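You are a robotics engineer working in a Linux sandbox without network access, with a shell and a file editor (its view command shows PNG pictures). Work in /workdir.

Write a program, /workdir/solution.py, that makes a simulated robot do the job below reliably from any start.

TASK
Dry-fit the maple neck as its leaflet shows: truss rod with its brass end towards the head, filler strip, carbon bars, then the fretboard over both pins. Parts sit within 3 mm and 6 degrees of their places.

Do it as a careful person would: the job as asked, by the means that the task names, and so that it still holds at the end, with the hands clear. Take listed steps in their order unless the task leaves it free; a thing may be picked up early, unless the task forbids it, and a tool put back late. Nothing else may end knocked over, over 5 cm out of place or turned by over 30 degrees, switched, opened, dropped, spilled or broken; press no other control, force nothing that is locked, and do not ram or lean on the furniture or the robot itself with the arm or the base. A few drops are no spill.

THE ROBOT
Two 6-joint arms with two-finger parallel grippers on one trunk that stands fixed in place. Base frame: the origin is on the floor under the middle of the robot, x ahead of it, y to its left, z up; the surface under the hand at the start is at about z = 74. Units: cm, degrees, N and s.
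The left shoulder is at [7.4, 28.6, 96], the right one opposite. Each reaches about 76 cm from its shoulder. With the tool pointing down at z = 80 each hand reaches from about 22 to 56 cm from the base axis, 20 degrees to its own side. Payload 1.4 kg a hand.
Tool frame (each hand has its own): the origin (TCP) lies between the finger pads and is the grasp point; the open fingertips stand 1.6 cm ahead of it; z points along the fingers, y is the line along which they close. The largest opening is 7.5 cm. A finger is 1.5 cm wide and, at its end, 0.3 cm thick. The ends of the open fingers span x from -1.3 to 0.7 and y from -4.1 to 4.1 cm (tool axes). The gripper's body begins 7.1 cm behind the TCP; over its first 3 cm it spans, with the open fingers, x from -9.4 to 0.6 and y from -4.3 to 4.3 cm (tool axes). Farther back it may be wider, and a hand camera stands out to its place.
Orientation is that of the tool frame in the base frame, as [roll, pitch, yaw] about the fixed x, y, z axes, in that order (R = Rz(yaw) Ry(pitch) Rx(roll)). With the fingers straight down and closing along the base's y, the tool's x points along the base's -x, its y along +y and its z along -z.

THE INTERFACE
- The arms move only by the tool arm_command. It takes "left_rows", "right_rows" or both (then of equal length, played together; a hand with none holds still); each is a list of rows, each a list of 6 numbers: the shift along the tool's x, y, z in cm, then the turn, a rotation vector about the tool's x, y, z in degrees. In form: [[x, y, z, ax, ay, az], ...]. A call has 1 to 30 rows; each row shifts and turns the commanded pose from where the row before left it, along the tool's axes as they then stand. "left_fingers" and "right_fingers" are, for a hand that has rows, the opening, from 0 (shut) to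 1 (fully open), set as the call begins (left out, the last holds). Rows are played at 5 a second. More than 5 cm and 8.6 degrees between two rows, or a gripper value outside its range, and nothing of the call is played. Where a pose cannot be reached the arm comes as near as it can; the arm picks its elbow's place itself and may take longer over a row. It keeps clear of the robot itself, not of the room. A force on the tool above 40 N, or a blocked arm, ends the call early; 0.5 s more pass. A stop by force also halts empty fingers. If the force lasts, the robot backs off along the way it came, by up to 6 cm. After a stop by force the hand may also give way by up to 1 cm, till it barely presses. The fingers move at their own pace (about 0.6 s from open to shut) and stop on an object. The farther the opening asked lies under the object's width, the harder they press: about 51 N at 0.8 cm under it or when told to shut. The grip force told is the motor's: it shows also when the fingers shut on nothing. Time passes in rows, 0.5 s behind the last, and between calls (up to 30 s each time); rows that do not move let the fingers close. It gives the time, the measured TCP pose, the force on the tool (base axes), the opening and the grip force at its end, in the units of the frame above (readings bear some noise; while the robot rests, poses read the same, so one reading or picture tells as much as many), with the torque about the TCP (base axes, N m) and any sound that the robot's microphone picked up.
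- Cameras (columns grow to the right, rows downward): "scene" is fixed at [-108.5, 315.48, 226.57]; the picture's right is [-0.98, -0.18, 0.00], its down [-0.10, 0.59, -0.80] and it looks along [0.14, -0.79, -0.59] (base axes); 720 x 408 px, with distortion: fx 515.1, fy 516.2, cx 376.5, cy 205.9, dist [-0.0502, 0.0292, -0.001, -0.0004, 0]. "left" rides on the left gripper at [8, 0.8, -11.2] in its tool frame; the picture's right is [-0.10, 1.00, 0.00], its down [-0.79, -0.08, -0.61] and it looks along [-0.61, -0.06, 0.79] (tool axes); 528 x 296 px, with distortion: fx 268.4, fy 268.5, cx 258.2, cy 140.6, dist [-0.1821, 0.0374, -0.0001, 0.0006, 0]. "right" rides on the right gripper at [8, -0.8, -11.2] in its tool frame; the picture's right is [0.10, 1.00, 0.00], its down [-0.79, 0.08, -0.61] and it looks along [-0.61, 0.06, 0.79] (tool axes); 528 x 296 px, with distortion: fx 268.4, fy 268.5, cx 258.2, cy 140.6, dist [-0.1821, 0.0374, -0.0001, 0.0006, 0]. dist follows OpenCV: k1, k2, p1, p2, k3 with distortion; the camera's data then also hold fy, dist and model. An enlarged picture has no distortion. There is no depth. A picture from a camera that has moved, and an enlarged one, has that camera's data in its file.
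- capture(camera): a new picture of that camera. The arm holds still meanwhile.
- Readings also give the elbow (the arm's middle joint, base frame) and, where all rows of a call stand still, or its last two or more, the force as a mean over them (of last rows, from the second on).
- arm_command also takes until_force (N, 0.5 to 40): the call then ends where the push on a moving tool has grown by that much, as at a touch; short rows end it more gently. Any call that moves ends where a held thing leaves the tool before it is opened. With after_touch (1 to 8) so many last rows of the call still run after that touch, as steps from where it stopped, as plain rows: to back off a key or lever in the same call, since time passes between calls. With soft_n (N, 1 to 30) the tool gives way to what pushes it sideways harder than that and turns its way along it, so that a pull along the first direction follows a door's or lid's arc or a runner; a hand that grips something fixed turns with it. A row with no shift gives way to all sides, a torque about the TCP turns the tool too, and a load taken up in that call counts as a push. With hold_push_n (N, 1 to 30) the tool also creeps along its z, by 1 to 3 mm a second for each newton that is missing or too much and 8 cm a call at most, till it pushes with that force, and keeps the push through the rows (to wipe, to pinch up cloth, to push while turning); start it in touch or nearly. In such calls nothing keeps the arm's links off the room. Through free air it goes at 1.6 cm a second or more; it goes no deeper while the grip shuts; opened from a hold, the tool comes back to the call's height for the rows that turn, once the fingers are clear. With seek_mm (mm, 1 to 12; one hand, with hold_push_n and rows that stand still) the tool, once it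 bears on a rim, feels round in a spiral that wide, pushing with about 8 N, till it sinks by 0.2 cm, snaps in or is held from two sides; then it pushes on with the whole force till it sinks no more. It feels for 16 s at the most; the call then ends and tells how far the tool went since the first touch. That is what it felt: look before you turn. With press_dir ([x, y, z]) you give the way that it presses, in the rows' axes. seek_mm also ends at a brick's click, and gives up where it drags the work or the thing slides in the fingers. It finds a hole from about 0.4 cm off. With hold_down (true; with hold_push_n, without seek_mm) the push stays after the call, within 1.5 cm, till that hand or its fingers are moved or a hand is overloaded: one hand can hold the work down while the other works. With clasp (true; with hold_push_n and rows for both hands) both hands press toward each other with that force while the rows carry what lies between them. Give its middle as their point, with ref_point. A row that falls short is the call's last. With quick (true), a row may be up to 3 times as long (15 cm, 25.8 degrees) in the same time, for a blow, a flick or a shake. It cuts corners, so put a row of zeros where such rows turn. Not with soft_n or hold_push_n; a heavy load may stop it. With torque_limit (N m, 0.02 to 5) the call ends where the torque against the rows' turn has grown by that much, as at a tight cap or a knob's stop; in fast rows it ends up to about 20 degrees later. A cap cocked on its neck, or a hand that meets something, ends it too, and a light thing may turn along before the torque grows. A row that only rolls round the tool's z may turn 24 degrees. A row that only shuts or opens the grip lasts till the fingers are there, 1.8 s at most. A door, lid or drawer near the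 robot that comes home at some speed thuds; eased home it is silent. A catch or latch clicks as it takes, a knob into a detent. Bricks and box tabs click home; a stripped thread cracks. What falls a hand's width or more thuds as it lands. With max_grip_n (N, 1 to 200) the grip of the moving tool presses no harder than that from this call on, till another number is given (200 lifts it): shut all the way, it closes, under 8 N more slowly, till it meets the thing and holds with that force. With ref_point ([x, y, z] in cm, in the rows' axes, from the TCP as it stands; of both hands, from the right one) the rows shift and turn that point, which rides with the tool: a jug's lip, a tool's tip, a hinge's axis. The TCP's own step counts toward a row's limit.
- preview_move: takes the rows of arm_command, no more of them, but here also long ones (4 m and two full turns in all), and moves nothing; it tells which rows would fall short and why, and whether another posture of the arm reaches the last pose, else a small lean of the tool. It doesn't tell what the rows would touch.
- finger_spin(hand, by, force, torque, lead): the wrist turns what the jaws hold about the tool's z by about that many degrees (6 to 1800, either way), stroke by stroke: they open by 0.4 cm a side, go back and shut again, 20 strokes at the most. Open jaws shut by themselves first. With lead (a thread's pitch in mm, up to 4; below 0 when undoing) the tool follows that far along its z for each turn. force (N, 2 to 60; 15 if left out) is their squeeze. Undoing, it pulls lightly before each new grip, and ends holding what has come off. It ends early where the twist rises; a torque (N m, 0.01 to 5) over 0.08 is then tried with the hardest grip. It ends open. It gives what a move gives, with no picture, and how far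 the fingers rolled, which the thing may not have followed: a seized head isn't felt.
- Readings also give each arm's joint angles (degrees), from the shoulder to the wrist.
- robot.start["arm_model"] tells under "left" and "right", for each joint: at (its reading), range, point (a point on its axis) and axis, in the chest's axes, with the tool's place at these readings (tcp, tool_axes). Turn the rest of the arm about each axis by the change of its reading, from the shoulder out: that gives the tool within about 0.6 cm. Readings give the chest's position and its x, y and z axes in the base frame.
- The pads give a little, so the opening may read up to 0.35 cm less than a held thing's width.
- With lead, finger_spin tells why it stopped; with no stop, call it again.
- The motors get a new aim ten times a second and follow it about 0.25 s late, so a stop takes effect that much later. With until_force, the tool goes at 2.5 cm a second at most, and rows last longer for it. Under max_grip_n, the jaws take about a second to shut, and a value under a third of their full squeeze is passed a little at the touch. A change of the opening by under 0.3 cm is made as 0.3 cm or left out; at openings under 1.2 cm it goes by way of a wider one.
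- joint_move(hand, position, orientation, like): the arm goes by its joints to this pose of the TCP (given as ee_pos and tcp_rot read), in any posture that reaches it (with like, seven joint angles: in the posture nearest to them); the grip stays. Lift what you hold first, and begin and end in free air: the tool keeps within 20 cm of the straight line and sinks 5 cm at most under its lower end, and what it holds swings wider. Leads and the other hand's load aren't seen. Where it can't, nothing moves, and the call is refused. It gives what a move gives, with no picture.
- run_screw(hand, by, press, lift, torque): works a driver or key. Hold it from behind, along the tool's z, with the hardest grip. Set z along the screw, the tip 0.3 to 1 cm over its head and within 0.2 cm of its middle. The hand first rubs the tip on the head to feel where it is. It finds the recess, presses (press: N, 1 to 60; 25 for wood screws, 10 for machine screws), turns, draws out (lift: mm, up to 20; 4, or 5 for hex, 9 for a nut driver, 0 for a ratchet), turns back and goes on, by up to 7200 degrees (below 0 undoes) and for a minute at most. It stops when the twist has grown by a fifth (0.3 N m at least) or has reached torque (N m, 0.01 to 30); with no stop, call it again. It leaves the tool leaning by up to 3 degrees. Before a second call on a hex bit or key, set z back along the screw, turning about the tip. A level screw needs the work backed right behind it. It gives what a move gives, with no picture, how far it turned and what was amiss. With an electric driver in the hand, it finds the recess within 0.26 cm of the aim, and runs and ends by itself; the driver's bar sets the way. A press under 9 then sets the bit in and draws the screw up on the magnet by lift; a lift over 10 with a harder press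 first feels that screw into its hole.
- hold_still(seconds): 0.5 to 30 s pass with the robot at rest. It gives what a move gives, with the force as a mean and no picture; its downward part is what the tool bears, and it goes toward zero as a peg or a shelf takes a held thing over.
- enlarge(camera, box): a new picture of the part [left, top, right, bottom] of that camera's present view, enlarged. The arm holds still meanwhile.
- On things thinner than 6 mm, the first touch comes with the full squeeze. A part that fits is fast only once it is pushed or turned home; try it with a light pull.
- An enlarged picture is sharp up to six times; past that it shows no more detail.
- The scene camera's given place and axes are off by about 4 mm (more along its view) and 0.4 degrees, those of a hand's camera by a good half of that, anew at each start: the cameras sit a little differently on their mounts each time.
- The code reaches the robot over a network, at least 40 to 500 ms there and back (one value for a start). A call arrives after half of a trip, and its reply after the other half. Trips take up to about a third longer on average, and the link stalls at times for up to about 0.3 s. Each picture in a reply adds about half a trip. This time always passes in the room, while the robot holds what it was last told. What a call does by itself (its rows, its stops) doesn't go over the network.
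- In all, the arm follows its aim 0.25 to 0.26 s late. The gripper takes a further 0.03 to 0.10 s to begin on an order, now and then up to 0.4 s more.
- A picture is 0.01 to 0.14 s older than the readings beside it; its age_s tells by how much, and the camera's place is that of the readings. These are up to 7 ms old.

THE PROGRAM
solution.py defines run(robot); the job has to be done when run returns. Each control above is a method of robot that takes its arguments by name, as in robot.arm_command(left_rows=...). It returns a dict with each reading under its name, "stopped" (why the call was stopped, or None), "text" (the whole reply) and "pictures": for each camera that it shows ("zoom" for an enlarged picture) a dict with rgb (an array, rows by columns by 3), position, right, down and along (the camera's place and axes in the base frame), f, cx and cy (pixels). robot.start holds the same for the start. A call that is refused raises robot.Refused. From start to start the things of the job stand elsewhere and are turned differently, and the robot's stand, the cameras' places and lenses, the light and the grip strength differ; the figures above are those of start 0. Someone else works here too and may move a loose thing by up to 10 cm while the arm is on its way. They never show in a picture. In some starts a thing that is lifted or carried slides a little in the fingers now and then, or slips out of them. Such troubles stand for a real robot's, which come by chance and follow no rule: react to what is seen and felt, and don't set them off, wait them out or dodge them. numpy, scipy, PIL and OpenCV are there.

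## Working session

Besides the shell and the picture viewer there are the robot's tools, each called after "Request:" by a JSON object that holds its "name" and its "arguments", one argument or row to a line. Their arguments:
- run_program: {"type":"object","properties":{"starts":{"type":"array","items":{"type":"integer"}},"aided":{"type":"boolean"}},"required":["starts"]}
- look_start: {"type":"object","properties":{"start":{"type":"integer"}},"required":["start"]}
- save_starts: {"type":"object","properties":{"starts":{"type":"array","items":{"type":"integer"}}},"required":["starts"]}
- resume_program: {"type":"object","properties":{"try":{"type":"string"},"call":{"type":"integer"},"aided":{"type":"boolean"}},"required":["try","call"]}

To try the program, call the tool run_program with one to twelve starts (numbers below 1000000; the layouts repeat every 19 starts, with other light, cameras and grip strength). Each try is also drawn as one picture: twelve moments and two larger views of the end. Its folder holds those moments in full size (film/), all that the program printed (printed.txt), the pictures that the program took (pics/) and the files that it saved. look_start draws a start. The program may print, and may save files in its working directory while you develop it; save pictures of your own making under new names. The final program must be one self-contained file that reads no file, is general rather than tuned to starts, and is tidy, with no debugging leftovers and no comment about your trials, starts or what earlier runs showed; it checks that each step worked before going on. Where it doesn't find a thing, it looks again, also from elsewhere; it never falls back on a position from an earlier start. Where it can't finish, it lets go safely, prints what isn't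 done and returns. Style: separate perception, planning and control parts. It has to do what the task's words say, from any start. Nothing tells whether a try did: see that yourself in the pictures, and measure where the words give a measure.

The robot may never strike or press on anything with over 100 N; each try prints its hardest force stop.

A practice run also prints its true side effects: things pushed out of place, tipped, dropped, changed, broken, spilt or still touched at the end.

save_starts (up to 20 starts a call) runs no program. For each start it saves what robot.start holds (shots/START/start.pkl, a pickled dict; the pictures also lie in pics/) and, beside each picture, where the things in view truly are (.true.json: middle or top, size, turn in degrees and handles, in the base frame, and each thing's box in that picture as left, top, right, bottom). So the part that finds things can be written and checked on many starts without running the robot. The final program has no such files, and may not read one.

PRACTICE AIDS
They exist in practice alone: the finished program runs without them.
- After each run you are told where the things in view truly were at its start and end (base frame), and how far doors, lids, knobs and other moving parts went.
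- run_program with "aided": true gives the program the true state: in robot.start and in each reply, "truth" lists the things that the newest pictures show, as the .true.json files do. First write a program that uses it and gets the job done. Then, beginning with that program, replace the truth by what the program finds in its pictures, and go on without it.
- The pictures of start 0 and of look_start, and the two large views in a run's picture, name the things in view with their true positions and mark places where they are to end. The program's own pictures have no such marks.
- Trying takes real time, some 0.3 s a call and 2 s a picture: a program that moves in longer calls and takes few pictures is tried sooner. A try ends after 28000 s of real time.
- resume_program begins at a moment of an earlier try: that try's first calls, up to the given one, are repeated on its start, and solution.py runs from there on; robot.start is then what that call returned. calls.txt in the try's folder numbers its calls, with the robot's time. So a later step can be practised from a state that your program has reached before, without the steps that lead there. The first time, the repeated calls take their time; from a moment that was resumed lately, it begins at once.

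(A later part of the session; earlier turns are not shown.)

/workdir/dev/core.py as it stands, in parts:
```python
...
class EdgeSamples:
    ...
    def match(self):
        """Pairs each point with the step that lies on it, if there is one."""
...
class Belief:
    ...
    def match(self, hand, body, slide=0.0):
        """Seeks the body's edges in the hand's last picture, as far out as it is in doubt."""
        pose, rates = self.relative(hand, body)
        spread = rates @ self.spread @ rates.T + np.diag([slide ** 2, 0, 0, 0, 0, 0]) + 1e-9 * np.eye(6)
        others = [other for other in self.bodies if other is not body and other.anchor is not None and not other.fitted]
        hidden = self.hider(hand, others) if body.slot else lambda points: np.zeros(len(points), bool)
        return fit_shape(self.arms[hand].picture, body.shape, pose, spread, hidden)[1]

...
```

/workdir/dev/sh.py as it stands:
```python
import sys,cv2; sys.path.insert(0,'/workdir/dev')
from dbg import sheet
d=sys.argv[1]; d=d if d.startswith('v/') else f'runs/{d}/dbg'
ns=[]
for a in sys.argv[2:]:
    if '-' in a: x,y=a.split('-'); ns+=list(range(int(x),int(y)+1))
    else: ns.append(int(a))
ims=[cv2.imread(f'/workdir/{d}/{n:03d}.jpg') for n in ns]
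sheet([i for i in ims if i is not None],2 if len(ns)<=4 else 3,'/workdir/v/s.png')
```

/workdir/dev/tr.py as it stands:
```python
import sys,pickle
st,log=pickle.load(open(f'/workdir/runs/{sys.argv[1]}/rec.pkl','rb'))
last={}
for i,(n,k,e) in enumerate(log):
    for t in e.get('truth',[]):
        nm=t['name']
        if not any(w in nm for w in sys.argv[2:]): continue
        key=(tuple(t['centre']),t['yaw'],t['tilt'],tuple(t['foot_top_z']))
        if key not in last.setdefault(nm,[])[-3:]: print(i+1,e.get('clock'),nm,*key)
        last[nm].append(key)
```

```bash
cd /workdir && sed -n 20,95p runs/023_start37/log.txt | cut -c1-230
```

```text
[ 20.5] ends [{3}, {3}]
[ 20.5] truss rod right [41.16 -8.91 76.14] grip [ 0.59 -0.    1.27] [ 0. 20.  0.]
   go l 27s #19 [28.4 27.4 96.8] dq [-41.7 -36.1  51.1  -5.8  -7.7 -41.4] eq [ 0.2 -0.  -0.   0.3  0.3 -0. ] e [-0.09  0.04  0.04] F [3.4, -1.0, 2.0] gap 7.49
   go r 31s #20 [ 39.9 -11.4  83. ] dq [  7.5  26.    5.6 -25.8 -23.3  80.3] eq [-0.1  0.1  0.2  0.  -0.1 -0.2] e [-0.14 -0.09 -0.14] F [2.3, -0.8, 0.8] gap 7.49
   go l 34s #21 [34.2 10.4 85.8] dq [ 29.7   9.3  17.8 -52.8   8.1  13. ] eq [ 0.1  0.4 -0.3  0.6  0.2  0.3] e [-0.11  0.06 -0.13] F [0.3, 0.7, 2.3] gap 7.49
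   pic 14 l z1.0 neck 134/1.00 rod 112/0.93/0.84 |rod [ 0.14 -0.1  -0.01] [ 0.13 -0.08  0.18]
   pic 15 r z1.0 neck 210/0.99 rod 53/0.99 |neck [0.05 0.02 0.02] [-0.37 -0.01 -0.11]
   pic 16 l z2.6 rod 154/1.00/1.00
[ 34.2] see [3, 2, 3]
[ 34.2] brass -1 [0.03 0.04 0.04]
   go r 38s #25 [ 39.9 -11.6  78.6] dq [-0.1  5.6  2.5 -8.5 -0.1 -0. ] eq [-0.1  0.   0.2  0.  -0.  -0.2] e [-0.12 -0.06 -0.07] F [0.5, -1.2, 1.3] gap 2.18
   pic 17 r z2.3 rod 65/1.00
[ 37.9] grasp miss [ 0.03 -0.15  1.43]
   go r 41s #27 [ 39.9 -11.5  77. ] dq [ 0.1  2.2  0.4 -2.7  0.   0.2] eq [-0.1  0.3  0.1  0.  -0.1 -0.2] e [-0.17 -0.08 -0.21] F [-0.4, -0.4, 1.4] gap 2.18
   pic 18 r z2.1 rod 65/1.00
[ 40.8] grasp miss [ 0.02 -0.22 -0.22]
   go r 44s #29 [ 40.  -11.4  77.2] dq [ 0.1 -0.3 -0.1 -0.1  0.2  0.2] eq [ 0.1 -0.2  0.2 -0.1  0.1  0.3] e [-0.02  0.01  0.01] F [2.2, -1.0, 0.3] gap 2.18
   pic 19 r z2.2 rod 64/1.00
[ 44.0] grasp miss [-0.06 -0.06  0.01]
[ 45.9] gap 0.51
   pic 20 r z2.1 rod 48/1.00
   go r 50s #34 [ 40.2 -11.5  81.5] dq [ 0.1 -8.1 -3.  11.   0.1  0.2] eq [ 0.1  2.2  0.6 -2.7  0.5 -0. ] e [ 0.11 -0.02 -1.66] F [0.1, 0.4, -0.4] gap 0.0
[ 49.7] TROUBLE the right arm did not finish a move: stopped in row 8 (right hand): the held thing left the tool; the commanded pose is now the measured one
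   go r 54s #36 [ 40.4 -11.6  87.2] dq [ 0.1 -6.3 -5.5 11.8  0.   0.1] eq [-0.1  0.5 -0.3  0.3  0.2  0. ] e [ 0.01 -0.1  -0.23] F [0.8, 0.9, -2.3] gap 1.21
   go l 57s #37 [ 26.6  -3.1 100.7] dq [ 23.5  10.7 -50.   51.4   9.3  38.1] eq [-0.1  0.  -0.5  0.4 -0.3 -0.1] e [ 0.   -0.02  0.21] F [-0.2, 1.9, -1.3] gap 7.49
   pic 21 l z1.0 neck 188/0.98
   go r 62s #39 [ 33.8 -28.3  97. ] dq [-11.7 -21.1  -1.2  17.4  21.1 -87.2] eq [ 0.1  0.2 -0.2  0.   0.1  0.1] e [ 0.08  0.02 -0.03] F [0.6, 1.3, -0.5] gap 7.49
   pic 22 r z1.0 neck 344/0.97 rod 102/0.74/0.99
[ 62.1] candidates [(np.float64(12.2), array([40.7, -9.2]))]
   pic 23 l z4.1 rod 136/0.72/0.95
   pic 24 r z3.2 rod 176/0.68
   pic 25 l z3.8 rod 107/0.64/0.67
   pic 26 r z4.0 rod 112/0.79/1.00
[ 62.1] ends [{0, 3}, {0, 3}]
[ 62.1] truss rod right [40.84 -9.08 76.15] grip [ 0.59 -0.    1.27] [ 0. 20.  0.]
   go r 69s #45 [ 39.8 -11.6  83.2] dq [ 11.3  24.8   6.2 -25.6 -22.2  86.4] eq [-0.2  0.1 -0.   0.4 -0.2 -0.1] e [-0.12 -0.09  0.  ] F [0.6, -0.4, 1.5] gap 7.49
   go l 72s #46 [33.8 10.2 86.4] dq [-22.5 -11.7  51.5 -52.5  -8.7 -37.4] eq [-0.2 -0.5 -0.6  1.1 -0.3 -0.2] e [0.04 0.02 0.44] F [2.9, -3.2, 0.5] gap 7.49
   pic 27 l z1.0 neck 138/1.00 rod 112/0.71/0.76 |rod [ 0.16  0.12 -0.03] [ 0.07  0.07 -0.05]
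   pic 28 r z1.0 neck 216/0.98 rod 53/0.52
   pic 29 l z2.6 rod 153/0.77/0.95
[ 72.3] see [3, 0, 3]
[ 72.3] brass -1 [0.03 0.04 0.04]
   go r 76s #50 [ 39.8 -11.9  78.6] dq [-0.2  5.8  2.6 -8.8  0.1 -0.1] eq [-0.2  0.1 -0.   0.4  0.1 -0.4] e [-0.1  -0.2  -0.07] F [0.6, 0.4, 1.3] gap 2.18
   pic 30 r z2.3 rod 64/0.55
[ 76.1] TROUBLE the truss rod is no longer where it was
   go r 81s #53 [ 39.8 -11.8  84.2] dq [ 0.1 -7.5 -3.8 11.3 -0.   0.1] eq [ 0.1  0.2  0.1 -0.3  0.3  0.3] e [-0.01  0.01 -0.24] F [0.3, -0.3, -2.0] gap 3.39
   go l 84s #54 [29.4 -3.2 96.7] dq [ 19.3  15.  -44.6  41.3   8.7  34.1] eq [-0.2  0.1 -0.8  0.8 -0.6 -0.3] e [-0.04 -0.    0.26] F [-1.8, 3.3, -2.5] gap 7.49
   pic 31 l z1.0 neck 182/0.98
   go l 87s #56 [ 24.7  -8.3 102.3] dq [  9.3  -0.8  -9.5   0.6  -3.9 -24. ] eq [-0.2  0.  -0.9  0.9 -0.3 -0.2] e [0.02 0.12 0.36] F [0.8, 0.6, -2.4] gap 7.49
   pic 32 l z1.0 neck 176/0.98
   pic 33 r z1.0 neck 259/0.96 rod 53/0.81
[ 87.3] candidates [(np.float64(7.8), array([40.6, -9.1]))]
   pic 34 l z4.6 rod 116/0.63/0.60
   pic 35 r z3.7 rod 10/0.53
[ 87.3] ends [set(), {0}]
   go l 92s #61 [28.8 -2.7 98.8] dq [-4.4 -6.  17.6 -6.6 14.1 27.2] eq [-0.2 -0.3 -0.6  0.7 -0.4 -0.3] e [0.03 0.09 0.41] F [0.6, -4.4, 1.5] gap 7.49
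   pic 36 l z1.0 neck 202/0.99
   go r 98s #63 [ 38.8 -24.6  96.7] dq [  -4.2   -8.4  -22.9   28.4   19.2 -103.6] eq [ 0.3 -0.  -0.1 -0.1  0.3  0.2] e [0.07 0.11 0.03] F [4.5, 1.4, -0.4] gap 7.49
   pic 37 r z1.0 neck 304/0.95 rod 115/0.77/0.94
[ 97.7] candidates [(np.float64(13.5), array([40.7, -9.3]))]
   pic 38 l z4.1
   pic 39 r z3.1 rod 120/0.50/0.24
   pic 40 l z3.5 rod 111/0.55/0.58
   pic 41 r z4.3 rod 110/0.78/0.99
[ 97.7] ends [{0}, {0, 3}]
   go l 102s #69 [27.2 -3.  97.7] dq [ -5.   10.3 -13.5  14.4 -17.1  -1.4] eq [-0.2  0.2 -1.1  1.1 -0.2 -0.3] e [0.01 0.09 0.33] F [-0.3, 0.8, 0.7] gap 7.49
   pic 42 l z1.0 neck 178/0.93
   go r 106s #71 [ 26.7 -23.6  96.7] dq [  2.  -26.4  31.   -2.5   3.6  43.9] eq [ 0.3 -0.5  0.1 -0.   0.3  0.4] e [-0.03  0.05  0.12] F [1.7, -1.3, 0.9] gap 7.49
   pic 43 r z1.0 neck 276/0.96 rod 107/0.74/1.00
[105.8] candidates [(np.float64(11.0), array([40.4, -9. ]))]
   pic 44 l z4.0 rod 129/0.74/0.97
   pic 45 r z3.2 rod 189/0.66
   pic 46 l z3.9 rod 111/0.67/0.67
   pic 47 r z4.3 rod 122/0.76/0.94
[105.8] ends [{0, 3}, {0, 3}]
[105.8] truss rod right [40.8  -9.11 76.15] grip [ 0.59 -0.    1.27] [ 0. 20.  0.]
```

```bash
cd /workdir && python3 dev/tr.py 023_start37 rod | head -20;  python3 dev/tr.py 023_start41 filler | head -20; python3 dev/sh.py 023_start37 23-30; sed -n '/147.8\] enter/,/160.9\] retry/p' runs/023_start42/log.txt | cut -c1-200
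```

```text
1 2.3 truss rod (39.9, -10.4, 75.7) -86.0 0 (75.2, 76.1)
31 45.9 truss rod (39.7, -10.4, 75.7) -86.0 1 (75.2, 76.2)
33 48.8 truss rod (39.6, -10.6, 75.6) -86.0 56 (75.0, 76.3)
1 2.1 mahogany filler strip (29.0, -8.3, 75.5) -95.0 0 (75.2, 75.8)
28 42.4 mahogany filler strip (28.6, -8.4, 75.5) -95.0 0 (75.2, 75.8)
89 None mahogany filler strip (28.5, -8.4, 75.5) -95.0 0 (75.2, 75.8)
113 167.3 mahogany filler strip (28.4, -8.4, 75.5) -95.0 0 (75.2, 75.8)
115 171.1 mahogany filler strip (28.5, -8.2, 81.6) -95.0 0 (81.3, 81.9)
120 176.3 mahogany filler strip (48.9, -5.1, 82.3) -90.0 1 (81.8, 82.7)
125 183.5 mahogany filler strip (48.9, -5.2, 79.0) -90.0 1 (78.4, 79.6)
128 186.3 mahogany filler strip (48.9, -5.5, 78.7) -90.0 3 (77.5, 79.9)
131 194.2 mahogany filler strip (48.9, -5.4, 78.4) -90.0 4 (76.8, 80.0)
135 198.1 mahogany filler strip (49.0, -4.9, 78.2) -90.0 3 (76.9, 79.4)
137 None mahogany filler strip (49.0, -4.9, 78.1) -90.0 3 (76.9, 79.4)
138 200.9 mahogany filler strip (48.9, -4.8, 77.7) -90.0 2 (76.8, 78.7)
141 203.5 mahogany filler strip (49.0, -4.9, 77.3) -90.0 1 (76.9, 77.7)
145 207.6 mahogany filler strip (49.0, -4.9, 77.1) -90.0 0 (76.8, 77.4)
[147.8] enter sW [ 0.47 -0.01 -0.54  0.46 -0.03 -0.16  0.46 -0.05  0.22]
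   go l 150s #113 [38.6 16.4 79.4] dq [ 0.   0.5 -0.4  0.5  0.8  0.2] eq [-0.1 -0.5  0.4 -0.5 -0.6  0. ] e [ 0.   -0.11  0.1 ] F [-2.0, -0.9, 3.0] gap 0.48
   pic 69 l z2.2 neck 290/0.99 fill 57/1.00
   pic 70 r z2.5 neck 467/0.99 fill 131/0.96/0.85
[149.8] sink sW [ 0.42 -0.12 -0.45  0.42 -0.   -0.15  0.41  0.12  0.15]
   go l 152s #116 [38.5 16.5 79.3] dq [-0.   0.8 -0.4  1.2  1.  -0. ] eq [ 0.  -0.7  0.3 -0.8 -0.7 -0.2] e [ 0.18 -0.29  0.26] F [-2.3, -1.1, 3.3] gap 0.48
   pic 71 l z2.2 neck 288/1.00 fill 57/1.00
   pic 72 r z2.5 neck 464/0.99 fill 113/1.00/0.99
[151.6] sink sW [ 0.31  0.   -0.4   0.31  0.07 -0.19  0.31  0.14  0.03]
   go l 153s #119 [38.5 16.5 79.3] dq [-0.   1.  -0.3  1.2  0.8 -0.1] eq [ 0.  -1.   0.2 -1.2 -0.8  0.1] e [ 0.48 -0.48  0.47] F [-1.4, -1.3, 4.1] gap 0.48
   pic 73 l z2.2 neck 291/1.00 fill 57/1.00
   pic 74 r z2.5 neck 472/0.99 fill 116/0.99/0.98
[153.1] sink sW [ 0.32  0.02 -0.42  0.32  0.07 -0.19  0.32  0.12  0.04]
   go l 155s #122 [38.5 16.5 79.3] dq [ 0.   1.3 -0.2  1.5  0.9 -0.3] eq [-0.  -1.2  0.2 -1.4 -0.9  0.3] e [ 0.59 -0.58  0.58] F [-2.0, 0.0, 6.5] gap 0.48
   pic 75 l z2.2 neck 286/1.00 fill 57/1.00
   pic 76 r z2.5 neck 470/0.99 fill 117/0.99/0.95
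[154.7] sink sW [ 0.32  0.03 -0.42  0.32  0.07 -0.19  0.32  0.11  0.05]
   go l 156s #125 [38.5 16.5 79.3] dq [ 0.   1.4 -0.2  1.5  1.1 -0.5] eq [ 0.1 -1.4  0.1 -1.4 -1.1  0.5] e [ 0.65 -0.73  0.72] F [-3.0, 0.3, 5.9] gap 0.48
   pic 77 l z2.2 neck 286/1.00 fill 57/1.00
   pic 78 r z2.4 neck 475/0.99 fill 112/0.99/0.97
[156.2] sink sW [ 0.32  0.03 -0.41  0.32  0.07 -0.19  0.32  0.11  0.03]
   go l 158s #128 [38.5 16.5 79.3] dq [-0.1  1.4 -0.1  1.5  1.1 -0.8] eq [-0.  -1.3  0.1 -1.5 -1.1  0.7] e [ 0.66 -0.71  0.65] F [-2.4, -0.3, 5.5] gap 0.48
   pic 79 l z2.2 neck 290/1.00 fill 57/1.00
   pic 80 r z2.4 neck 481/0.99 fill 114/0.99/0.97
[157.8] sink sW [ 0.33  0.05 -0.43  0.33  0.07 -0.2   0.33  0.08  0.04]
   go l 159s #131 [38.5 16.5 79.3] dq [ 0.   1.3 -0.1  1.6  1.3 -0.9] eq [-0.  -1.3  0.1 -1.6 -1.3  0.8] e [ 0.68 -0.77  0.69] F [-2.8, -1.3, 6.2] gap 0.48
   pic 81 l z2.2 neck 289/1.00 fill 57/1.00
   pic 82 r z2.4 neck 472/0.99 fill 115/0.99/0.99
[159.3] sink sW [ 0.33  0.05 -0.42  0.33  0.07 -0.19  0.32  0.09  0.03]
   go l 161s #134 [38.5 16.5 79.3] dq [ 0.   1.3 -0.1  1.5  1.4 -1. ] eq [-0.  -1.3  0.1 -1.4 -1.4  1. ] e [ 0.61 -0.79  0.69] F [-2.2, -0.8, 6.4] gap 0.48
   pic 83 l z2.2 neck 287/1.00 fill 57/1.00
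   pic 84 r z2.4 neck 471/0.99 fill 114/0.99/1.00
[160.9] sink sW [ 0.33  0.04 -0.41  0.33  0.07 -0.19  0.33  0.09  0.03]
[160.9] retry filler
```

View /workdir/v/s.png

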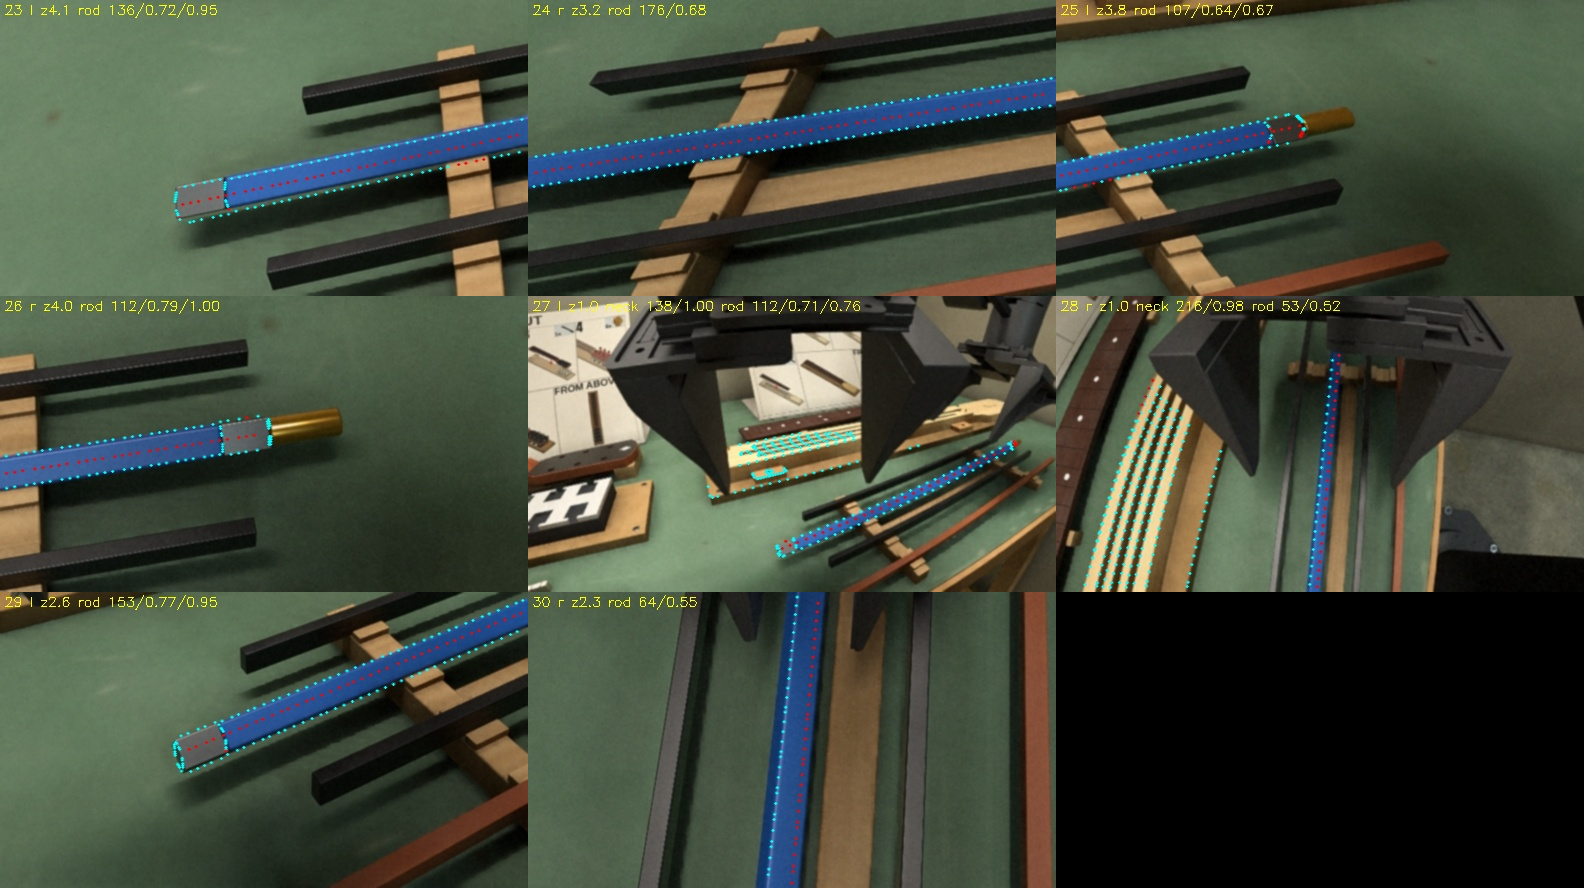

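```bash
cd /workdir && for s in 31 32 33 34 35 36 38 39 40 41; do echo == $s; sed -n '/filler strip in hand/,/filler . flush/p' runs/023_start$s/log.txt | grep -v "pic \|   go\|see\|rims\|withdraw" | sed -e 's/filler strip//' | awk '{printf "%s\n",$0}' | python3 -c "
import sys,re
for l in sys.stdin:
    m=re.match(r'\[.*?\] (\S+) \S\S \[(.*)\]',l)
    if m:
        v=list(map(float,m.group(2).split())); print(m.group(1)[-6:][0:2],'%.2f %.2f/%.2f z %.2f/%.2f |'%(v[0],v[1],v[4],v[2],v[5]),end=' ')
    elif 'retry' in l: print('RETRY')
    elif 'in hand' in l: print(l.strip()[:60])
print()
"; done
```

```text
== 31
[113.4]  in hand 0.48 [ 0.15  0.   -0.01] [-5.79 -0.2   0.56
ho 0.77 0.19/0.13 z 0.83/1.19 | se 0.48 -0.10/-0.09 z 0.40/0.87 | en 0.45 -0.14/0.06 z -0.56/0.21 | si 0.05 -0.13/-0.07 z -0.55/-0.04 | si -0.26 -0.16/-0.04 z -0.52/-0.34 | si -0.26 -0.14/-0.04 z -0.36/-0.34 | si -0.21 -0.10/-0.02 z -0.33/-0.33 | si -0.16 -0.11/-0.01 z -0.27/-0.33 | si -0.17 -0.16/-0.02 z -0.23/-0.33 | si -0.17 -0.18/-0.02 z -0.20/-0.33 | si -0.19 -0.20/-0.02 z -0.16/-0.32 | RETRY
ho 0.59 0.04/0.03 z 0.71/1.10 | en 0.52 -0.14/-0.02 z -0.20/0.43 | RETRY
ho 0.69 -0.01/0.06 z 0.93/1.23 | se 0.49 -0.14/-0.16 z 0.25/0.75 | se 0.52 -0.23/-0.25 z 0.04/0.53 | se 0.38 0.05/0.10 z 0.30/0.49 | en 0.57 -0.04/-0.00 z -0.64/-0.02 | si 0.13 -0.08/-0.08 z -0.62/-0.36 | 
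== 32
[128.8]  in hand 0.49 [-0.07 -0.02 -0.22] [0.13 0.03 0.02]
ho 0.63 0.01/0.03 z 0.48/0.94 | en 0.54 -0.04/0.02 z -0.47/0.34 | si 0.07 0.04/-0.02 z -0.61/0.06 | si -0.11 0.02/0.04 z -0.43/-0.15 | 
== 33
[ 98.0]  in hand 0.48 [-0.17  0.   -0.11] [-0.03  0.06  0.12
ho 0.42 -0.13/-0.10 z 0.75/1.10 | se 0.46 0.05/-0.03 z 0.35/1.12 | en 0.51 -0.03/-0.09 z -0.56/0.42 | si 0.06 0.05/0.05 z -0.66/0.10 | si -0.09 0.06/0.07 z -0.47/-0.10 | si 0.06 0.08/0.04 z -0.09/-0.14 | 
== 34
[130.0]  in hand 0.47 [ 0.15 -0.01  0.04] [ 0.05  0.25 -0.05
ho 0.74 0.35/0.23 z 0.85/1.22 | se 0.46 -0.38/-0.32 z 0.02/0.88 | se 0.35 -0.42/-0.21 z 0.13/0.86 | se 0.30 -0.19/-0.18 z 0.31/0.90 | se 0.48 -0.05/-0.10 z 0.24/0.86 | en 0.14 -0.42/-0.19 z -0.01/0.76 | RETRY
ho 0.57 0.09/0.10 z 0.72/1.12 | en 0.39 -0.11/-0.02 z -0.03/0.53 | RETRY
ho 0.57 0.09/0.14 z 0.80/1.21 | se 0.57 -0.11/-0.17 z 0.36/1.01 | se 0.61 -0.35/-0.23 z 0.01/0.81 | se 0.32 0.28/0.17 z 0.42/0.90 | se 0.49 0.13/0.16 z 0.39/0.89 | en 0.55 -0.05/-0.00 z -0.61/0.58 | si 0.05 -0.01/-0.01 z -0.66/0.16 | si -0.06 -0.05/0.02 z -0.53/-0.25 | 
== 35
[102.1]  in hand 0.46 [ 0.05 -0.02 -0.13] [ 0.04 -0.25 -0.04
ho 0.51 -0.21/-0.12 z 0.65/1.09 | se 0.56 -0.13/-0.17 z 0.22/0.98 | se 0.39 -0.05/0.00 z 0.39/0.97 | en 0.43 0.01/-0.04 z -0.48/0.25 | si 0.00 0.13/0.07 z -0.58/0.03 | si -0.21 0.17/0.03 z -0.62/-0.31 | si -0.19 0.17/0.05 z -0.21/-0.29 | si -0.21 0.14/0.05 z -0.28/-0.29 | si -0.19 0.17/0.05 z -0.44/-0.30 | si -0.20 0.17/0.05 z -0.27/-0.29 | si -0.21 0.18/0.05 z -0.26/-0.29 | si -0.11 0.17/0.04 z -0.33/-0.29 | RETRY
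ho 0.55 -0.05/-0.03 z 0.86/1.14 | se 0.41 -0.14/-0.10 z 0.33/1.08 | se 0.44 0.04/-0.01 z 0.16/0.97 | en 0.44 -0.03/-0.05 z -0.67/0.75 | si -0.02 -0.09/-0.03 z -0.63/0.30 | si -0.22 -0.06/0.04 z -0.56/-0.26 | si -0.14 -0.02/0.03 z -0.31/-0.28 | si -0.21 -0.04/0.02 z -0.33/-0.28 | si -0.24 -0.02/0.03 z -0.43/-0.28 | si -0.15 -0.02/0.03 z -0.13/-0.27 | si -0.23 0.07/0.04 z -0.46/-0.28 | si -0.16 0.05/0.04 z -0.39/-0.28 | RETRY
ho 0.44 -0.15/-0.18 z 0.52/1.02 | se 0.48 -0.16/-0.10 z 0.28/0.94 | se 0.44 -0.15/-0.09 z 0.18/0.72 | se 0.45 0.01/-0.08 z 0.39/0.72 | en 0.49 -0.07/-0.05 z -0.49/0.56 | si -0.22 -0.08/-0.04 z -0.46/0.38 | si -0.10 -0.06/0.05 z -0.64/0.04 | si -0.00 -0.09/0.02 z -0.49/-0.28 | 
== 36
[100.8]  in hand 0.47 [-0.19 -0.02 -0.14] [-0.03 -0.24  0.1 
ho 0.44 -0.04/-0.14 z 0.71/1.03 | en 0.23 -0.07/-0.05 z -0.29/0.42 | si -0.02 -0.08/-0.05 z -0.70/-0.19 | si 0.16 -0.06/0.05 z -0.51/-0.18 | si 0.27 0.07/0.04 z -0.30/-0.18 | si 0.24 0.09/0.06 z -0.28/-0.18 | si 0.24 0.08/0.06 z -0.29/-0.18 | si 0.25 0.18/0.04 z -0.34/-0.16 | si 0.06 0.12/0.01 z -0.19/-0.16 | 
== 38
[115.4]  in hand 0.47 [ 0.02 -0.   -0.05] [-0.14  0.37 -0.18
ho 0.51 0.24/0.28 z 0.92/1.18 | ho 0.48 0.14/0.08 z 0.81/1.07 | se 0.62 -0.25/-0.19 z 0.09/0.87 | se 0.47 -0.10/-0.13 z 0.22/0.84 | en 0.39 -0.07/0.01 z -0.52/0.27 | si -0.01 -0.13/-0.03 z -0.56/-0.13 | si -0.12 -0.17/0.01 z -0.49/-0.28 | 
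== 39
[147.1]  in hand 0.47 [ 0.2  -0.02 -0.08] [ 0.   -0.07 -0.16
ho 0.57 -0.13/-0.14 z 0.65/1.08 | se 0.60 -0.18/-0.19 z 0.10/0.73 | se 0.33 -0.14/-0.00 z 0.21/0.59 | se 0.39 0.08/0.12 z 0.21/0.43 | en 0.49 -0.04/0.04 z -0.55/-0.03 | si 0.27 -0.05/0.02 z -0.62/-0.22 | si 0.26 -0.05/0.02 z -0.56/-0.22 | si 0.25 -0.06/0.02 z -0.48/-0.22 | si 0.25 -0.06/0.02 z -0.48/-0.22 | si 0.26 -0.05/0.03 z -0.48/-0.22 | si 0.24 -0.07/0.02 z -0.41/-0.22 | si 0.26 -0.05/0.02 z -0.42/-0.22 | si 0.25 -0.06/0.02 z -0.43/-0.23 | RETRY
ho 0.57 -0.07/-0.03 z 0.72/1.05 | en 0.68 -0.05/-0.02 z -0.66/-0.03 | si 0.25 -0.07/-0.07 z -0.58/-0.20 | si 0.24 -0.10/-0.07 z -0.55/-0.21 | si 0.24 -0.09/-0.06 z -0.51/-0.22 | si 0.22 -0.12/-0.05 z -0.42/-0.21 | si 0.23 -0.10/-0.04 z -0.42/-0.21 | si 0.24 -0.10/-0.05 z -0.31/-0.21 | si 0.25 -0.08/-0.04 z -0.46/-0.20 | si 0.25 -0.09/-0.04 z -0.45/-0.21 | RETRY
ho 0.54 -0.10/-0.09 z 0.88/1.21 | se 0.50 -0.10/-0.07 z 0.44/0.82 | en 0.71 0.02/0.02 z -0.68/0.04 | si 0.32 -0.06/-0.03 z -0.63/-0.20 | si 0.31 -0.07/-0.04 z -0.61/-0.21 | si 0.30 -0.10/-0.04 z -0.54/-0.21 | si 0.30 -0.10/-0.04 z -0.52/-0.21 | si 0.31 -0.10/-0.04 z -0.51/-0.20 | si 0.30 -0.14/-0.04 z -0.43/-0.20 | si 0.29 -0.17/-0.04 z -0.42/-0.19 | si 0.29 -0.15/-0.04 z -0.43/-0.19 | RETRY
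ho 0.56 -0.04/-0.04 z 0.64/1.08 | en 0.63 -0.06/-0.05 z -0.50/0.12 | si 0.05 -0.04/-0.05 z -0.64/-0.21 | si 0.07 -0.08/-0.06 z -0.54/-0.22 | 
== 40
[135.6]  in hand 0.47 [ 0.05 -0.   -0.04] [-0.07  0.04 -0.29
ho 0.61 0.01/-0.02 z 1.11/1.45 | ho 0.39 0.09/0.10 z 1.25/1.47 | ho 0.41 -0.02/-0.02 z 0.75/1.12 | se 0.48 -0.13/-0.09 z 0.27/0.92 | se 0.50 -0.16/-0.25 z 0.07/0.67 | se 0.50 -0.01/0.00 z 0.28/0.64 | en 0.42 0.01/0.08 z -0.30/0.65 | si 0.02 0.03/-0.03 z -0.71/0.34 | si -0.23 0.02/0.10 z -0.43/0.02 | si 0.00 0.06/0.00 z -0.69/-0.32 | 
== 41
[171.1]  in hand 0.48 [ 0.09 -0.02 -0.02] [ 0.16 -0.01  0.08
ho 0.29 -0.07/-0.04 z 1.01/1.30 | se 0.60 0.02/-0.10 z 0.07/0.97 | en 0.53 -0.18/-0.07 z -0.56/0.71 | si -0.02 -0.08/0.01 z -0.45/0.47 | si -0.21 -0.15/-0.07 z -0.57/0.02 | si -0.02 -0.09/0.01 z -0.48/-0.40 | 
```

```bash
cd /workdir && grep -l "left the tool" runs/*/log.txt runs/*/printed.txt 2>/dev/null; for f in $(grep -l "left the tool" runs/*/log.txt); do echo == $f; grep -B4 "left the tool" $f | cut -c1-170; done; grep -l "not in the fingers" runs/*/log.txt; echo; sed -n '/273.3\] bar/,/423.9/p' runs/023_start36/log.txt | cut -c1-200 | head -90
```

```text
runs/014_start2/log.txt
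runs/015_start3/log.txt
runs/023_start37/log.txt
runs/023_start41/log.txt
runs/014_start2/printed.txt
runs/015_start3/printed.txt
runs/023_start37/printed.txt
runs/023_start41/printed.txt
== runs/014_start2/log.txt
   pic 240 r z2.6 neck 217/1.00 bar 58/1.00
   pic 241 l z2.3 neck 258/0.93 bar 147/0.97/1.00
[433.6] hover sW [ 0.42 -0.05  0.42  0.42  0.02  0.88  0.41  0.1   1.34]
   go r 439s #384 [ 47.5 -12.7  80.3] dq [ 0.7 -0.  -0.  -0.1  2.5  1. ] eq [-0.3  0.   0.4  0.1 -1.2 -0.8] e [-0.25 -0.04 -0.19] F [-1.0, 0.4, 0.4] gap 0.0
[438.9] TROUBLE the right arm did not finish a move: stopped in row 15 (right hand): the held thing left the tool; the commanded pose is now the measured one
== runs/015_start3/log.txt
[ 45.8] grasp miss [ 0.07  0.14 -0.07]
[ 47.4] gap 5.2
   pic 26 r z2.4 boar 58/1.00/1.00 |fret [-0.24  0.03  0.03] [ 0.14  0.07 -3.32]
   go r 52s #43 [59.3 -8.2 82.4] dq [-0.1 -4.  -5.7  9.8 -0.  -0.1] eq [-0.2  0.9 -1.9  1.4  0.9  0.3] e [ 0.15 -0.35 -0.14] F [1.5, 0.1, 0.1] gap 0.0
[ 51.6] TROUBLE the right arm did not finish a move: stopped in row 12 (right hand): the held thing left the tool; the commanded pose is now the measured one
== runs/023_start37/log.txt
[ 44.0] grasp miss [-0.06 -0.06  0.01]
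[ 45.9] gap 0.51
   pic 20 r z2.1 rod 48/1.00
   go r 50s #34 [ 40.2 -11.5  81.5] dq [ 0.1 -8.1 -3.  11.   0.1  0.2] eq [ 0.1  2.2  0.6 -2.7  0.5 -0. ] e [ 0.11 -0.02 -1.66] F [0.1, 0.4, -0.4] gap 0.0
[ 49.7] TROUBLE the right arm did not finish a move: stopped in row 8 (right hand): the held thing left the tool; the commanded pose is now the measured one
== runs/023_start41/log.txt
[125.2] grasp miss [-0.18  0.02  0.07]
[127.3] gap 0.44
   pic 56 r z2.2 fill 57/1.00
   go r 131s #91 [29.  -9.4 81. ] dq [ 0.2 -9.3 -5.  14.   0.1  0.2] eq [ 0.1  3.2  1.5 -4.4  0.2 -0.1] e [ 0.07  0.07 -2.02] F [1.0, 0.2, -0.4] gap 0.0
[131.4] TROUBLE the right arm did not finish a move: stopped in row 8 (right hand): the held thing left the tool; the commanded pose is now the measured one
runs/014_start5/log.txt

[273.3] bar r flush [True, True]
   go l 276s #249 [53.1  7.  94.7] dq [ 11.5  25.  -55.3  38.4  13.   23.3] eq [-0.  -0.  -0.2 -0.  -0.  -0.1] e [ 0.09 -0.01  0.15] F [-7.0, 5.5, -3.5] gap 7.49
   pic 153 l z1.0 neck 50/0.99
   go r 278s #251 [ 53.  -16.   93.6] dq [  0.    8.2 -27.5  18.8   0.1  -0. ] eq [ 0.  -0.5  0.9 -0.2  0.   0. ] e [-0.26 -0.04 -0.07] F [-6.2, -3.1, -1.9] gap 7.46
   pic 154 r z1.0 neck 260/1.00 boar 193/0.90/0.96
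[278.1] candidates [(np.float64(52.0), array([64. , -0.6]))]
   pic 155 l z3.9 boar 162/1.00/1.00
   pic 156 r z3.7 boar 229/1.00/1.00
   pic 157 l z3.3 boar 184/0.97/1.00
   pic 158 r z3.5 boar 197/0.99/1.00
[278.1] ends [{3}, {3}]
[278.1] swing left [64.19 -0.5  75.81] [ 0.38 10.69 -1.57] [63.17 -0.54 75.81]
   go l 286s #257 [68.4  8.9 83.4] dq [-12.7  28.5 -18.  -14.9 -12.   78.3] eq [-0.1 -0.4  0.2 -0.4 -0.   0.1] e [0.18 0.   0.42] F [-5.8, 1.7, 0.3] gap 0.0
   go r 288s #258 [ 60.2 -22.8  85.9] dq [ -9.2  18.  -12.8  -4.9  -4.   -8.3] eq [-0.1 -0.2 -0.1  0.6 -0.4 -0.3] e [-0.18 -0.07  0.12] F [-5.4, -0.4, 0.3] gap 7.46
   pic 159 r z1.0 neck 162/1.00 boar 220/0.96/0.97 |neck [-0.13 -0.04 -0.13] [-0.14 -0.03  0.07]
   pic 160 l z1.0 neck 146/1.00 boar 93/0.99/1.00
   pic 161 r z2.8 neck 61/1.00 boar 230/0.99/0.99
[287.7] see [3, 3, 3]
   go l 291s #262 [68.   8.4 78.8] dq [ 0.1  3.8  3.2 -6.5  0.1 -0.2] eq [ 0.1 -0.3  0.   0.2  0.2 -0. ] e [-0.01 -0.07  0.24] F [-4.3, 1.6, 1.5] gap 0.0
   pic 162 l z1.7 neck 20/1.00 boar 89/0.99/1.00
[291.1] grasp miss [ 0.08 -0.05  1.74]
   go l 294s #264 [68.1  8.5 77.2] dq [-0.2  1.9  0.3 -2.1 -0.2  0.1] eq [-0.1 -0.3  0.4 -0.3 -0.5 -0.1] e [-0.01 -0.03  0.15] F [1.6, 0.0, 1.7] gap 0.0
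   pic 163 l z1.6 neck 20/1.00 boar 82/0.99/1.00
[293.7] grasp miss [-0.05 -0.02  0.15]
   go l 296s #266 [66.2  8.7 77.1] dq [ 0.6 -6.8 14.1 -7.1  0.6  0.5] eq [-0.1  0.5 -0.6 -0.6  0.2  0.3] e [0.44 0.11 0.04] F [5.8, -1.4, -1.4] gap 0.0
   pic 164 r z1.0 neck 159/1.00 boar 189/0.96/0.99 |fret [-0.23 -0.26  0.01] [-0.03  0.   -1.67]
   pic 165 l z1.0 neck 77/1.00 boar 82/0.94/1.00
   pic 166 r z2.9 neck 40/1.00 boar 236/0.98/0.97
[296.5] see [3, 3, 3]
[296.5] swung 1.6994036024391468 [-0.09  0.4   0.01] [ 0.01  0.01 -1.72]
   go l 299s #270 [65.7  8.8 77.3] dq [ 0.3 -2.4  4.6 -1.9  0.4  0.1] eq [-0.2  0.6 -0.9 -0.4 -0.   0.2] e [0.51 0.12 0.06] F [8.0, -1.2, -1.4] gap 0.0
   pic 167 r z1.0 neck 156/1.00 boar 189/0.96/0.99 |fret [-0.19 -0.13  0.01] [ 0.01  0.01 -0.79]
   pic 168 l z1.0 neck 93/1.00 boar 81/0.94/1.00
   pic 169 r z3.0 neck 39/1.00 boar 237/0.98/0.98
[298.6] see [3, 3, 3]
[298.6] swung 0.6645700211779535 [-0.12  0.19  0.01] [ 0.01  0.   -0.85]
   go l 301s #274 [65.3  8.8 77.4] dq [ 0.4 -1.7  3.  -0.8  0.3  0.1] eq [-0.1  0.4 -0.8 -0.2  0.4  0.2] e [0.44 0.1  0.15] F [6.5, -1.9, -2.2] gap 0.0
   pic 170 r z1.0 neck 157/1.00 boar 190/0.97/0.99 |fret [-0.15 -0.04  0.01] [ 0.06 -0.01 -0.13]
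   pic 171 l z1.0 neck 111/1.00 boar 83/0.87/1.00
   pic 172 r z3.0 neck 35/1.00 boar 238/0.96/0.94
[301.0] see [3, 3, 3]
[301.0] swung 0.32662269297725777 [-0.13  0.03  0.01] [ 0.02 -0.01 -0.15]
   go l 304s #278 [65.5  9.3 81.7] dq [-0.  -5.4 -1.5  6.9 -0.  -0.1] eq [-0.   0.9 -0.4 -0.1  0.1  0.3] e [ 0.06  0.04 -0.66] F [0.5, -0.4, -2.4] gap 0.0
[304.2] fretboard left [63.18 -0.4  75.82] grip [-3.59 -0.16  0.45] [ 10.65 -44.61  -1.09]
   go l 313s #280 [62.4  3.3 82.7] dq [   2.6    9.   -23.3   16.5  -39.6 -162.6] eq [ 0.1  0.5 -0.6  0.8 -0.  -0.1] e [-0.18 -0.03 -0.3 ] F [-2.0, -0.1, -0.3] gap 7.46
   go r 314s #281 [ 60.8 -22.4  85.8] dq [ 0.4  2.1 -3.4  1.1  0.4  0.4] eq [-0.  -0.7  0.9 -0.2  0.1 -0.3] e [-0.2  -0.12  0.12] F [-5.6, -1.1, -0.3] gap 7.46
   pic 173 r z1.0 neck 130/1.00 boar 186/0.98/0.99
   pic 174 l z1.0 neck 167/1.00 boar 75/0.95/0.94
   pic 175 r z2.9 neck 34/1.00 boar 237/0.98/0.97
[314.3] see [3, 3, 3]
   go l 318s #285 [62.9  3.1 78. ] dq [-0.   5.3 -0.5 -5.5  0.1  0.2] eq [ 0.   0.1  0.6 -0.5  0.3  0.2] e [-0.12  0.08 -0.44] F [3.1, -0.2, 0.5] gap 6.86
   pic 176 l z2.1 neck 16/0.78 boar 118/1.00/1.00
[317.9] grasp miss [-0.29 -0.44  1.03]
   go l 321s #287 [63.4  2.6 77.3] dq [ 0.   2.8 -3.2  0.  -0.3 -0.1] eq [ 0.2 -0.6  0.9 -0.9 -0.3  0.5] e [-0.02 -0.28  0.32] F [-7.8, 2.0, 1.5] gap 6.86
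   pic 177 l z2.1 neck 14/0.83 boar 136/0.58/0.66
[320.7] TROUBLE the fretboard is no longer where it was
   go l 325s #290 [62.4  3.2 82.3] dq [-0.1 -8.8  4.   4.9 -0.1 -0. ] eq [ 0.1  1.2 -1.   1.   0.3  0.1] e [-0.24  0.03 -0.81] F [1.6, -1.7, -2.5] gap 7.46
   go l 330s #291 [53.1  7.1 94.2] dq [  9.1 -29.2  20.4  11.4  49.6  82. ] eq [-0.   0.7 -0.6  0.4  0.  -0.2] e [ 0.06  0.   -0.33] F [4.4, -2.6, -0.7] gap 7.46
   pic 178 l z1.0 neck 64/1.00
   go r 332s #293 [ 52.5 -16.1  92.2] dq [  9.  -15.   10.2   9.8   3.9   8.4] eq [ 0.   0.3  0.   0.1 -0.2 -0.2] e [-0.11  0.04 -0.3 ] F [6.3, 1.7, 1.6] gap 7.46
   pic 179 r z1.0 neck 369/0.99 boar 195/0.94/0.96
[332.3] candidates [(np.float64(57.0), array([62.3, -0.3]))]
   pic 180 l z3.9 boar 120/1.00/1.00
   pic 181 r z3.7 boar 228/0.99/1.00
   pic 182 l z3.3 boar 186/0.97/1.00
   pic 183 r z3.6 boar 193/1.00/1.00
[332.3] ends [{3}, {3}]
[332.3] fretboard left [62.89 -0.47 75.81] grip [-3.61 -0.13  0.46] [  9.48 -44.88  -3.93]
   go l 339s #299 [62.8  3.8 83.4] dq [ -9.7  30.5 -25.7  -5.9 -52.1 -87. ] eq [-0.1 -0.  -0.6  0.1  0.1 -0.4] e [0.28 0.11 0.35] F [-6.3, 1.0, 0.7] gap 7.46
   go r 341s #300 [ 60.3 -22.7  86. ] dq [ -9.2  13.3  -7.4 -11.3  -3.8  -8. ] eq [ 0.  -0.3  0.   0.5 -0.1 -0.5] e [-0.15 -0.02  0.2 ] F [-9.1, -0.7, -0.3] gap 7.46
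   pic 184 r z1.0 neck 154/1.00 boar 188/0.96/0.98
   pic 185 l z1.0 neck 171/1.00 boar 73/0.96/0.95
   pic 186 r z2.8 neck 56/1.00 boar 234/0.99/0.97
[341.2] see [3, 3, 3]
   go l 345s #304 [62.8  3.2 78. ] dq [ 0.3  6.  -0.9 -4.7 -0.1  0.4] eq [ 0.   0.1  0.6 -0.   0.3 -0.2] e [-0.21  0.12 -0.48] F [3.4, 0.3, 0.9] gap 6.86
   pic 187 l z2.1 neck 20/0.90 boar 117/1.00/1.00
[344.8] grasp miss [-0.36 -0.51  0.96]
   go l 348s #306 [63.5  2.6 78. ] dq [ 0.   3.2 -4.1  0.  -0.3  0.3] eq [-0.  -0.9  0.5 -0.7 -0.5  0.1] e [ 0.27 -0.21  0.89] F [1.0, 0.2, 2.1] gap 6.86
   pic 188 l z2.1 neck 21/0.83 boar 124/0.61/0.69 boar 126/0.49/0.48 |neck [-0.14  0.12 -0.05] [0.19 0.05 0.09] |fret [ 0.32 -0.16 -0.12] [-0.04 -0.07 -0.3 ]
[347.6] grasp miss [0.09 0.34 1.1 ]
   go l 351s #308 [63.2  3.1 76.9] dq [ 0.2  1.2 -0.5  0.5  0.5 -0.2] eq [-0.4 -0.1  0.   0.6 -0.3 -0.2] e [-0.03  0.37  0.01] F [-1.6, 2.7, 3.2] gap 6.86
   pic 189 l z2.1 neck 20/0.85 boar 138/0.53/0.60
[351.2] TROUBLE the fretboard is no longer where it was
   go l 356s #311 [62.4  4.  82.2] dq [-0.1 -9.2  4.8  4.5 -0.1 -0.2] eq [-0.   0.8 -0.3  0.8  0.2 -0.2] e [-0.27  0.18 -0.77] F [8.4, -3.3, -0.3] gap 7.46
   go l 361s #312 [53.1  7.1 94.2] dq [ 10.1 -32.3  26.8   5.   52.1  87.8] eq [ 0.1  1.  -0.9  0.6  0.4 -0. ] e [ 0.08  0.02 -0.39] F [4.2, -1.6, 0.1] gap 7.46
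   pic 190 l z1.0 neck 66/1.00
   go r 363s #314 [ 52.4 -16.2  92.1] dq [  9.3 -13.4   7.6  10.7   4.    8.8] eq [-0.1  0.2  0.4  0.  -0.3 -0. ] e [-0.2  -0.04 -0.36] F [3.7, 1.1, -0.1] gap 7.46
   pic 191 r z1.0 neck 372/0.98 boar 193/0.94/0.96
[363.2] candidates [(np.float64(55.4), array([62.3, -0.3]))]
   pic 192 l z3.9 boar 125/1.00/1.00 |fret [-0.03  0.07  0.13] [-0.3   0.08 -0.01]
```

```bash
cd /workdir && for s in 32 34 38 40 41; do echo == $s; sed -n '/filler strip in hand/,/filler . flush/p' runs/023_start$s/log.txt | grep -v "pic \|see\|rims\|withdraw" | tac | sed -n '/sink/,/enter/p' | tac | cut -c1-150 | sed -e 's/go . [0-9]*s #[0-9]* \[[^]]*\]//'; done
```

```text
== 32
[148.0] enter ss [ 0.54 -0.04 -0.47  0.52  0.02  0.34  0.51  0.07  1.15]
    dq [ 0.5  0.   0.7 -1.7 -0.1  0.6] eq [ 0.   0.2 -0.6  0.7  0.2  0.1] e [-0.01 -0.04  0.11] F [-1.1, -1.8, 1.7] gap
[150.5] sink ss [ 0.07  0.04 -0.61  0.06 -0.02  0.06  0.05 -0.07  0.73]
    dq [-0.3 -0.2  1.5 -1.8 -0.9 -0.2] eq [ 0.2 -0.  -0.3  0.3 -0.1  0. ] e [-0.07  0.14  0.13] F [-3.3, -0.6, 2.7] gap
[153.0] sink ss [-0.11  0.02 -0.43 -0.11  0.04 -0.15 -0.11  0.07  0.13]
== 34
[205.5] enter ss [ 0.55 -0.05 -0.61  0.52 -0.    0.58  0.48  0.04  1.74]
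    dq [ 0.2  0.9  0.  -1.3 -1.1  0.3] eq [ 0.  -0.1  0.1  0.2  0.3  0.1] e [-0.04 -0.09 -0.02] F [-2.4, -1.4, 1.2] gap
[207.9] sink ss [ 0.05 -0.01 -0.66  0.03 -0.01  0.16  0.02 -0.01  0.96]
    dq [-0.6  1.  -0.1 -0.9 -1.7 -0.5] eq [ 0.1 -0.2  0.2  0.   0.1 -0.2] e [-0.08  0.01  0.09] F [0.1, 0.7, 1.7] gap 0
[210.1] sink ss [-0.06 -0.05 -0.53 -0.07  0.02 -0.25 -0.07  0.09  0.03]
== 38
[149.9] enter ss [ 0.39 -0.07 -0.52  0.38  0.01  0.27  0.36  0.09  1.06]
    dq [ 0.2 -0.3  1.3 -1.8 -0.2  0.2] eq [ 0.1  0.2 -0.2  0.1 -0.1 -0.1] e [-0.02  0.09 -0.08] F [2.0, -0.2, 1.0] gap 
[152.4] sink ss [-0.01 -0.13 -0.56 -0.01 -0.03 -0.13 -0.02  0.06  0.29]
    dq [-0.3 -0.2  1.1 -1.2 -0.7 -0.4] eq [ 0.2  0.3 -1.   0.7  0.2  0.1] e [0.06 0.21 0.18] F [0.0, 1.2, 1.6] gap 0.47
[154.7] sink ss [-0.12 -0.17 -0.49 -0.12  0.01 -0.28 -0.12  0.18 -0.06]
== 40
[178.3] enter sW [ 0.42  0.01 -0.3   0.4   0.08  0.65  0.37  0.14  1.59]
    dq [ 0.7 -0.4  0.6 -0.9  0.9  0.9] eq [ 0.1  0.4  0.2 -0.4 -0.1  0.1] e [-0.13  0.04 -0.44] F [3.1, 0.5, 1.8] ga
[180.8] sink ss [ 0.02  0.03 -0.71 -0.01 -0.03  0.34 -0.04 -0.08  1.4 ]
    dq [-0.8  0.6 -0.2 -0.5 -2.  -0.7] eq [ 0.1 -0.2  0.3 -0.1  0.2 -0.2] e [-0.08  0.   -0.01] F [0.1, -0.6, 1.7] g
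[183.7] sink ss [-0.23  0.02 -0.43 -0.23  0.1   0.02 -0.24  0.19  0.47]
    dq [-0.4  0.2  0.7 -0.4 -0.4  0. ] eq [ 0.2 -0.1 -0.3  0.   0.1  0. ] e [0.13 0.2  0.2 ] F [0.3, 0.3, 2.9] gap 0
[186.2] sink ss [ 0.    0.06 -0.69 -0.    0.   -0.32 -0.   -0.05  0.06]
== 41
[195.2] enter ss [ 0.53 -0.18 -0.56  0.49 -0.07  0.71  0.45  0.04  1.97]
    dq [ 0.2  0.6 -0.3 -1.1 -0.7  0.2] eq [ 0.1 -0.5  0.9 -0.4  0.1  0.2] e [-0.17  0.03  0.07] F [1.1, 0.1, 1.7] gap 0
[198.1] sink ss [-0.02 -0.08 -0.45 -0.05  0.01  0.47 -0.07  0.1   1.39]
    dq [-0.1  0.5  0.7 -0.8 -0.3 -0.2] eq [ 0.2 -0.4  0.1 -0.3 -0.1  0.3] e [0.05 0.28 0.32] F [-3.9, -1.0, 1.1] gap 0.
[200.9] sink ss [-0.21 -0.15 -0.57 -0.22 -0.07  0.02 -0.23  0.01  0.61]
    dq [-0.8  0.4  1.  -1.  -0.9 -0.6] eq [ 0.1 -0.4  0.1 -0.3 -0.4 -0.2] e [0.1  0.25 0.32] F [-1.1, 1.1, 2.3] gap 0.4
[203.5] sink ss [-0.02 -0.09 -0.48 -0.02  0.01 -0.4  -0.02  0.11 -0.33]
```

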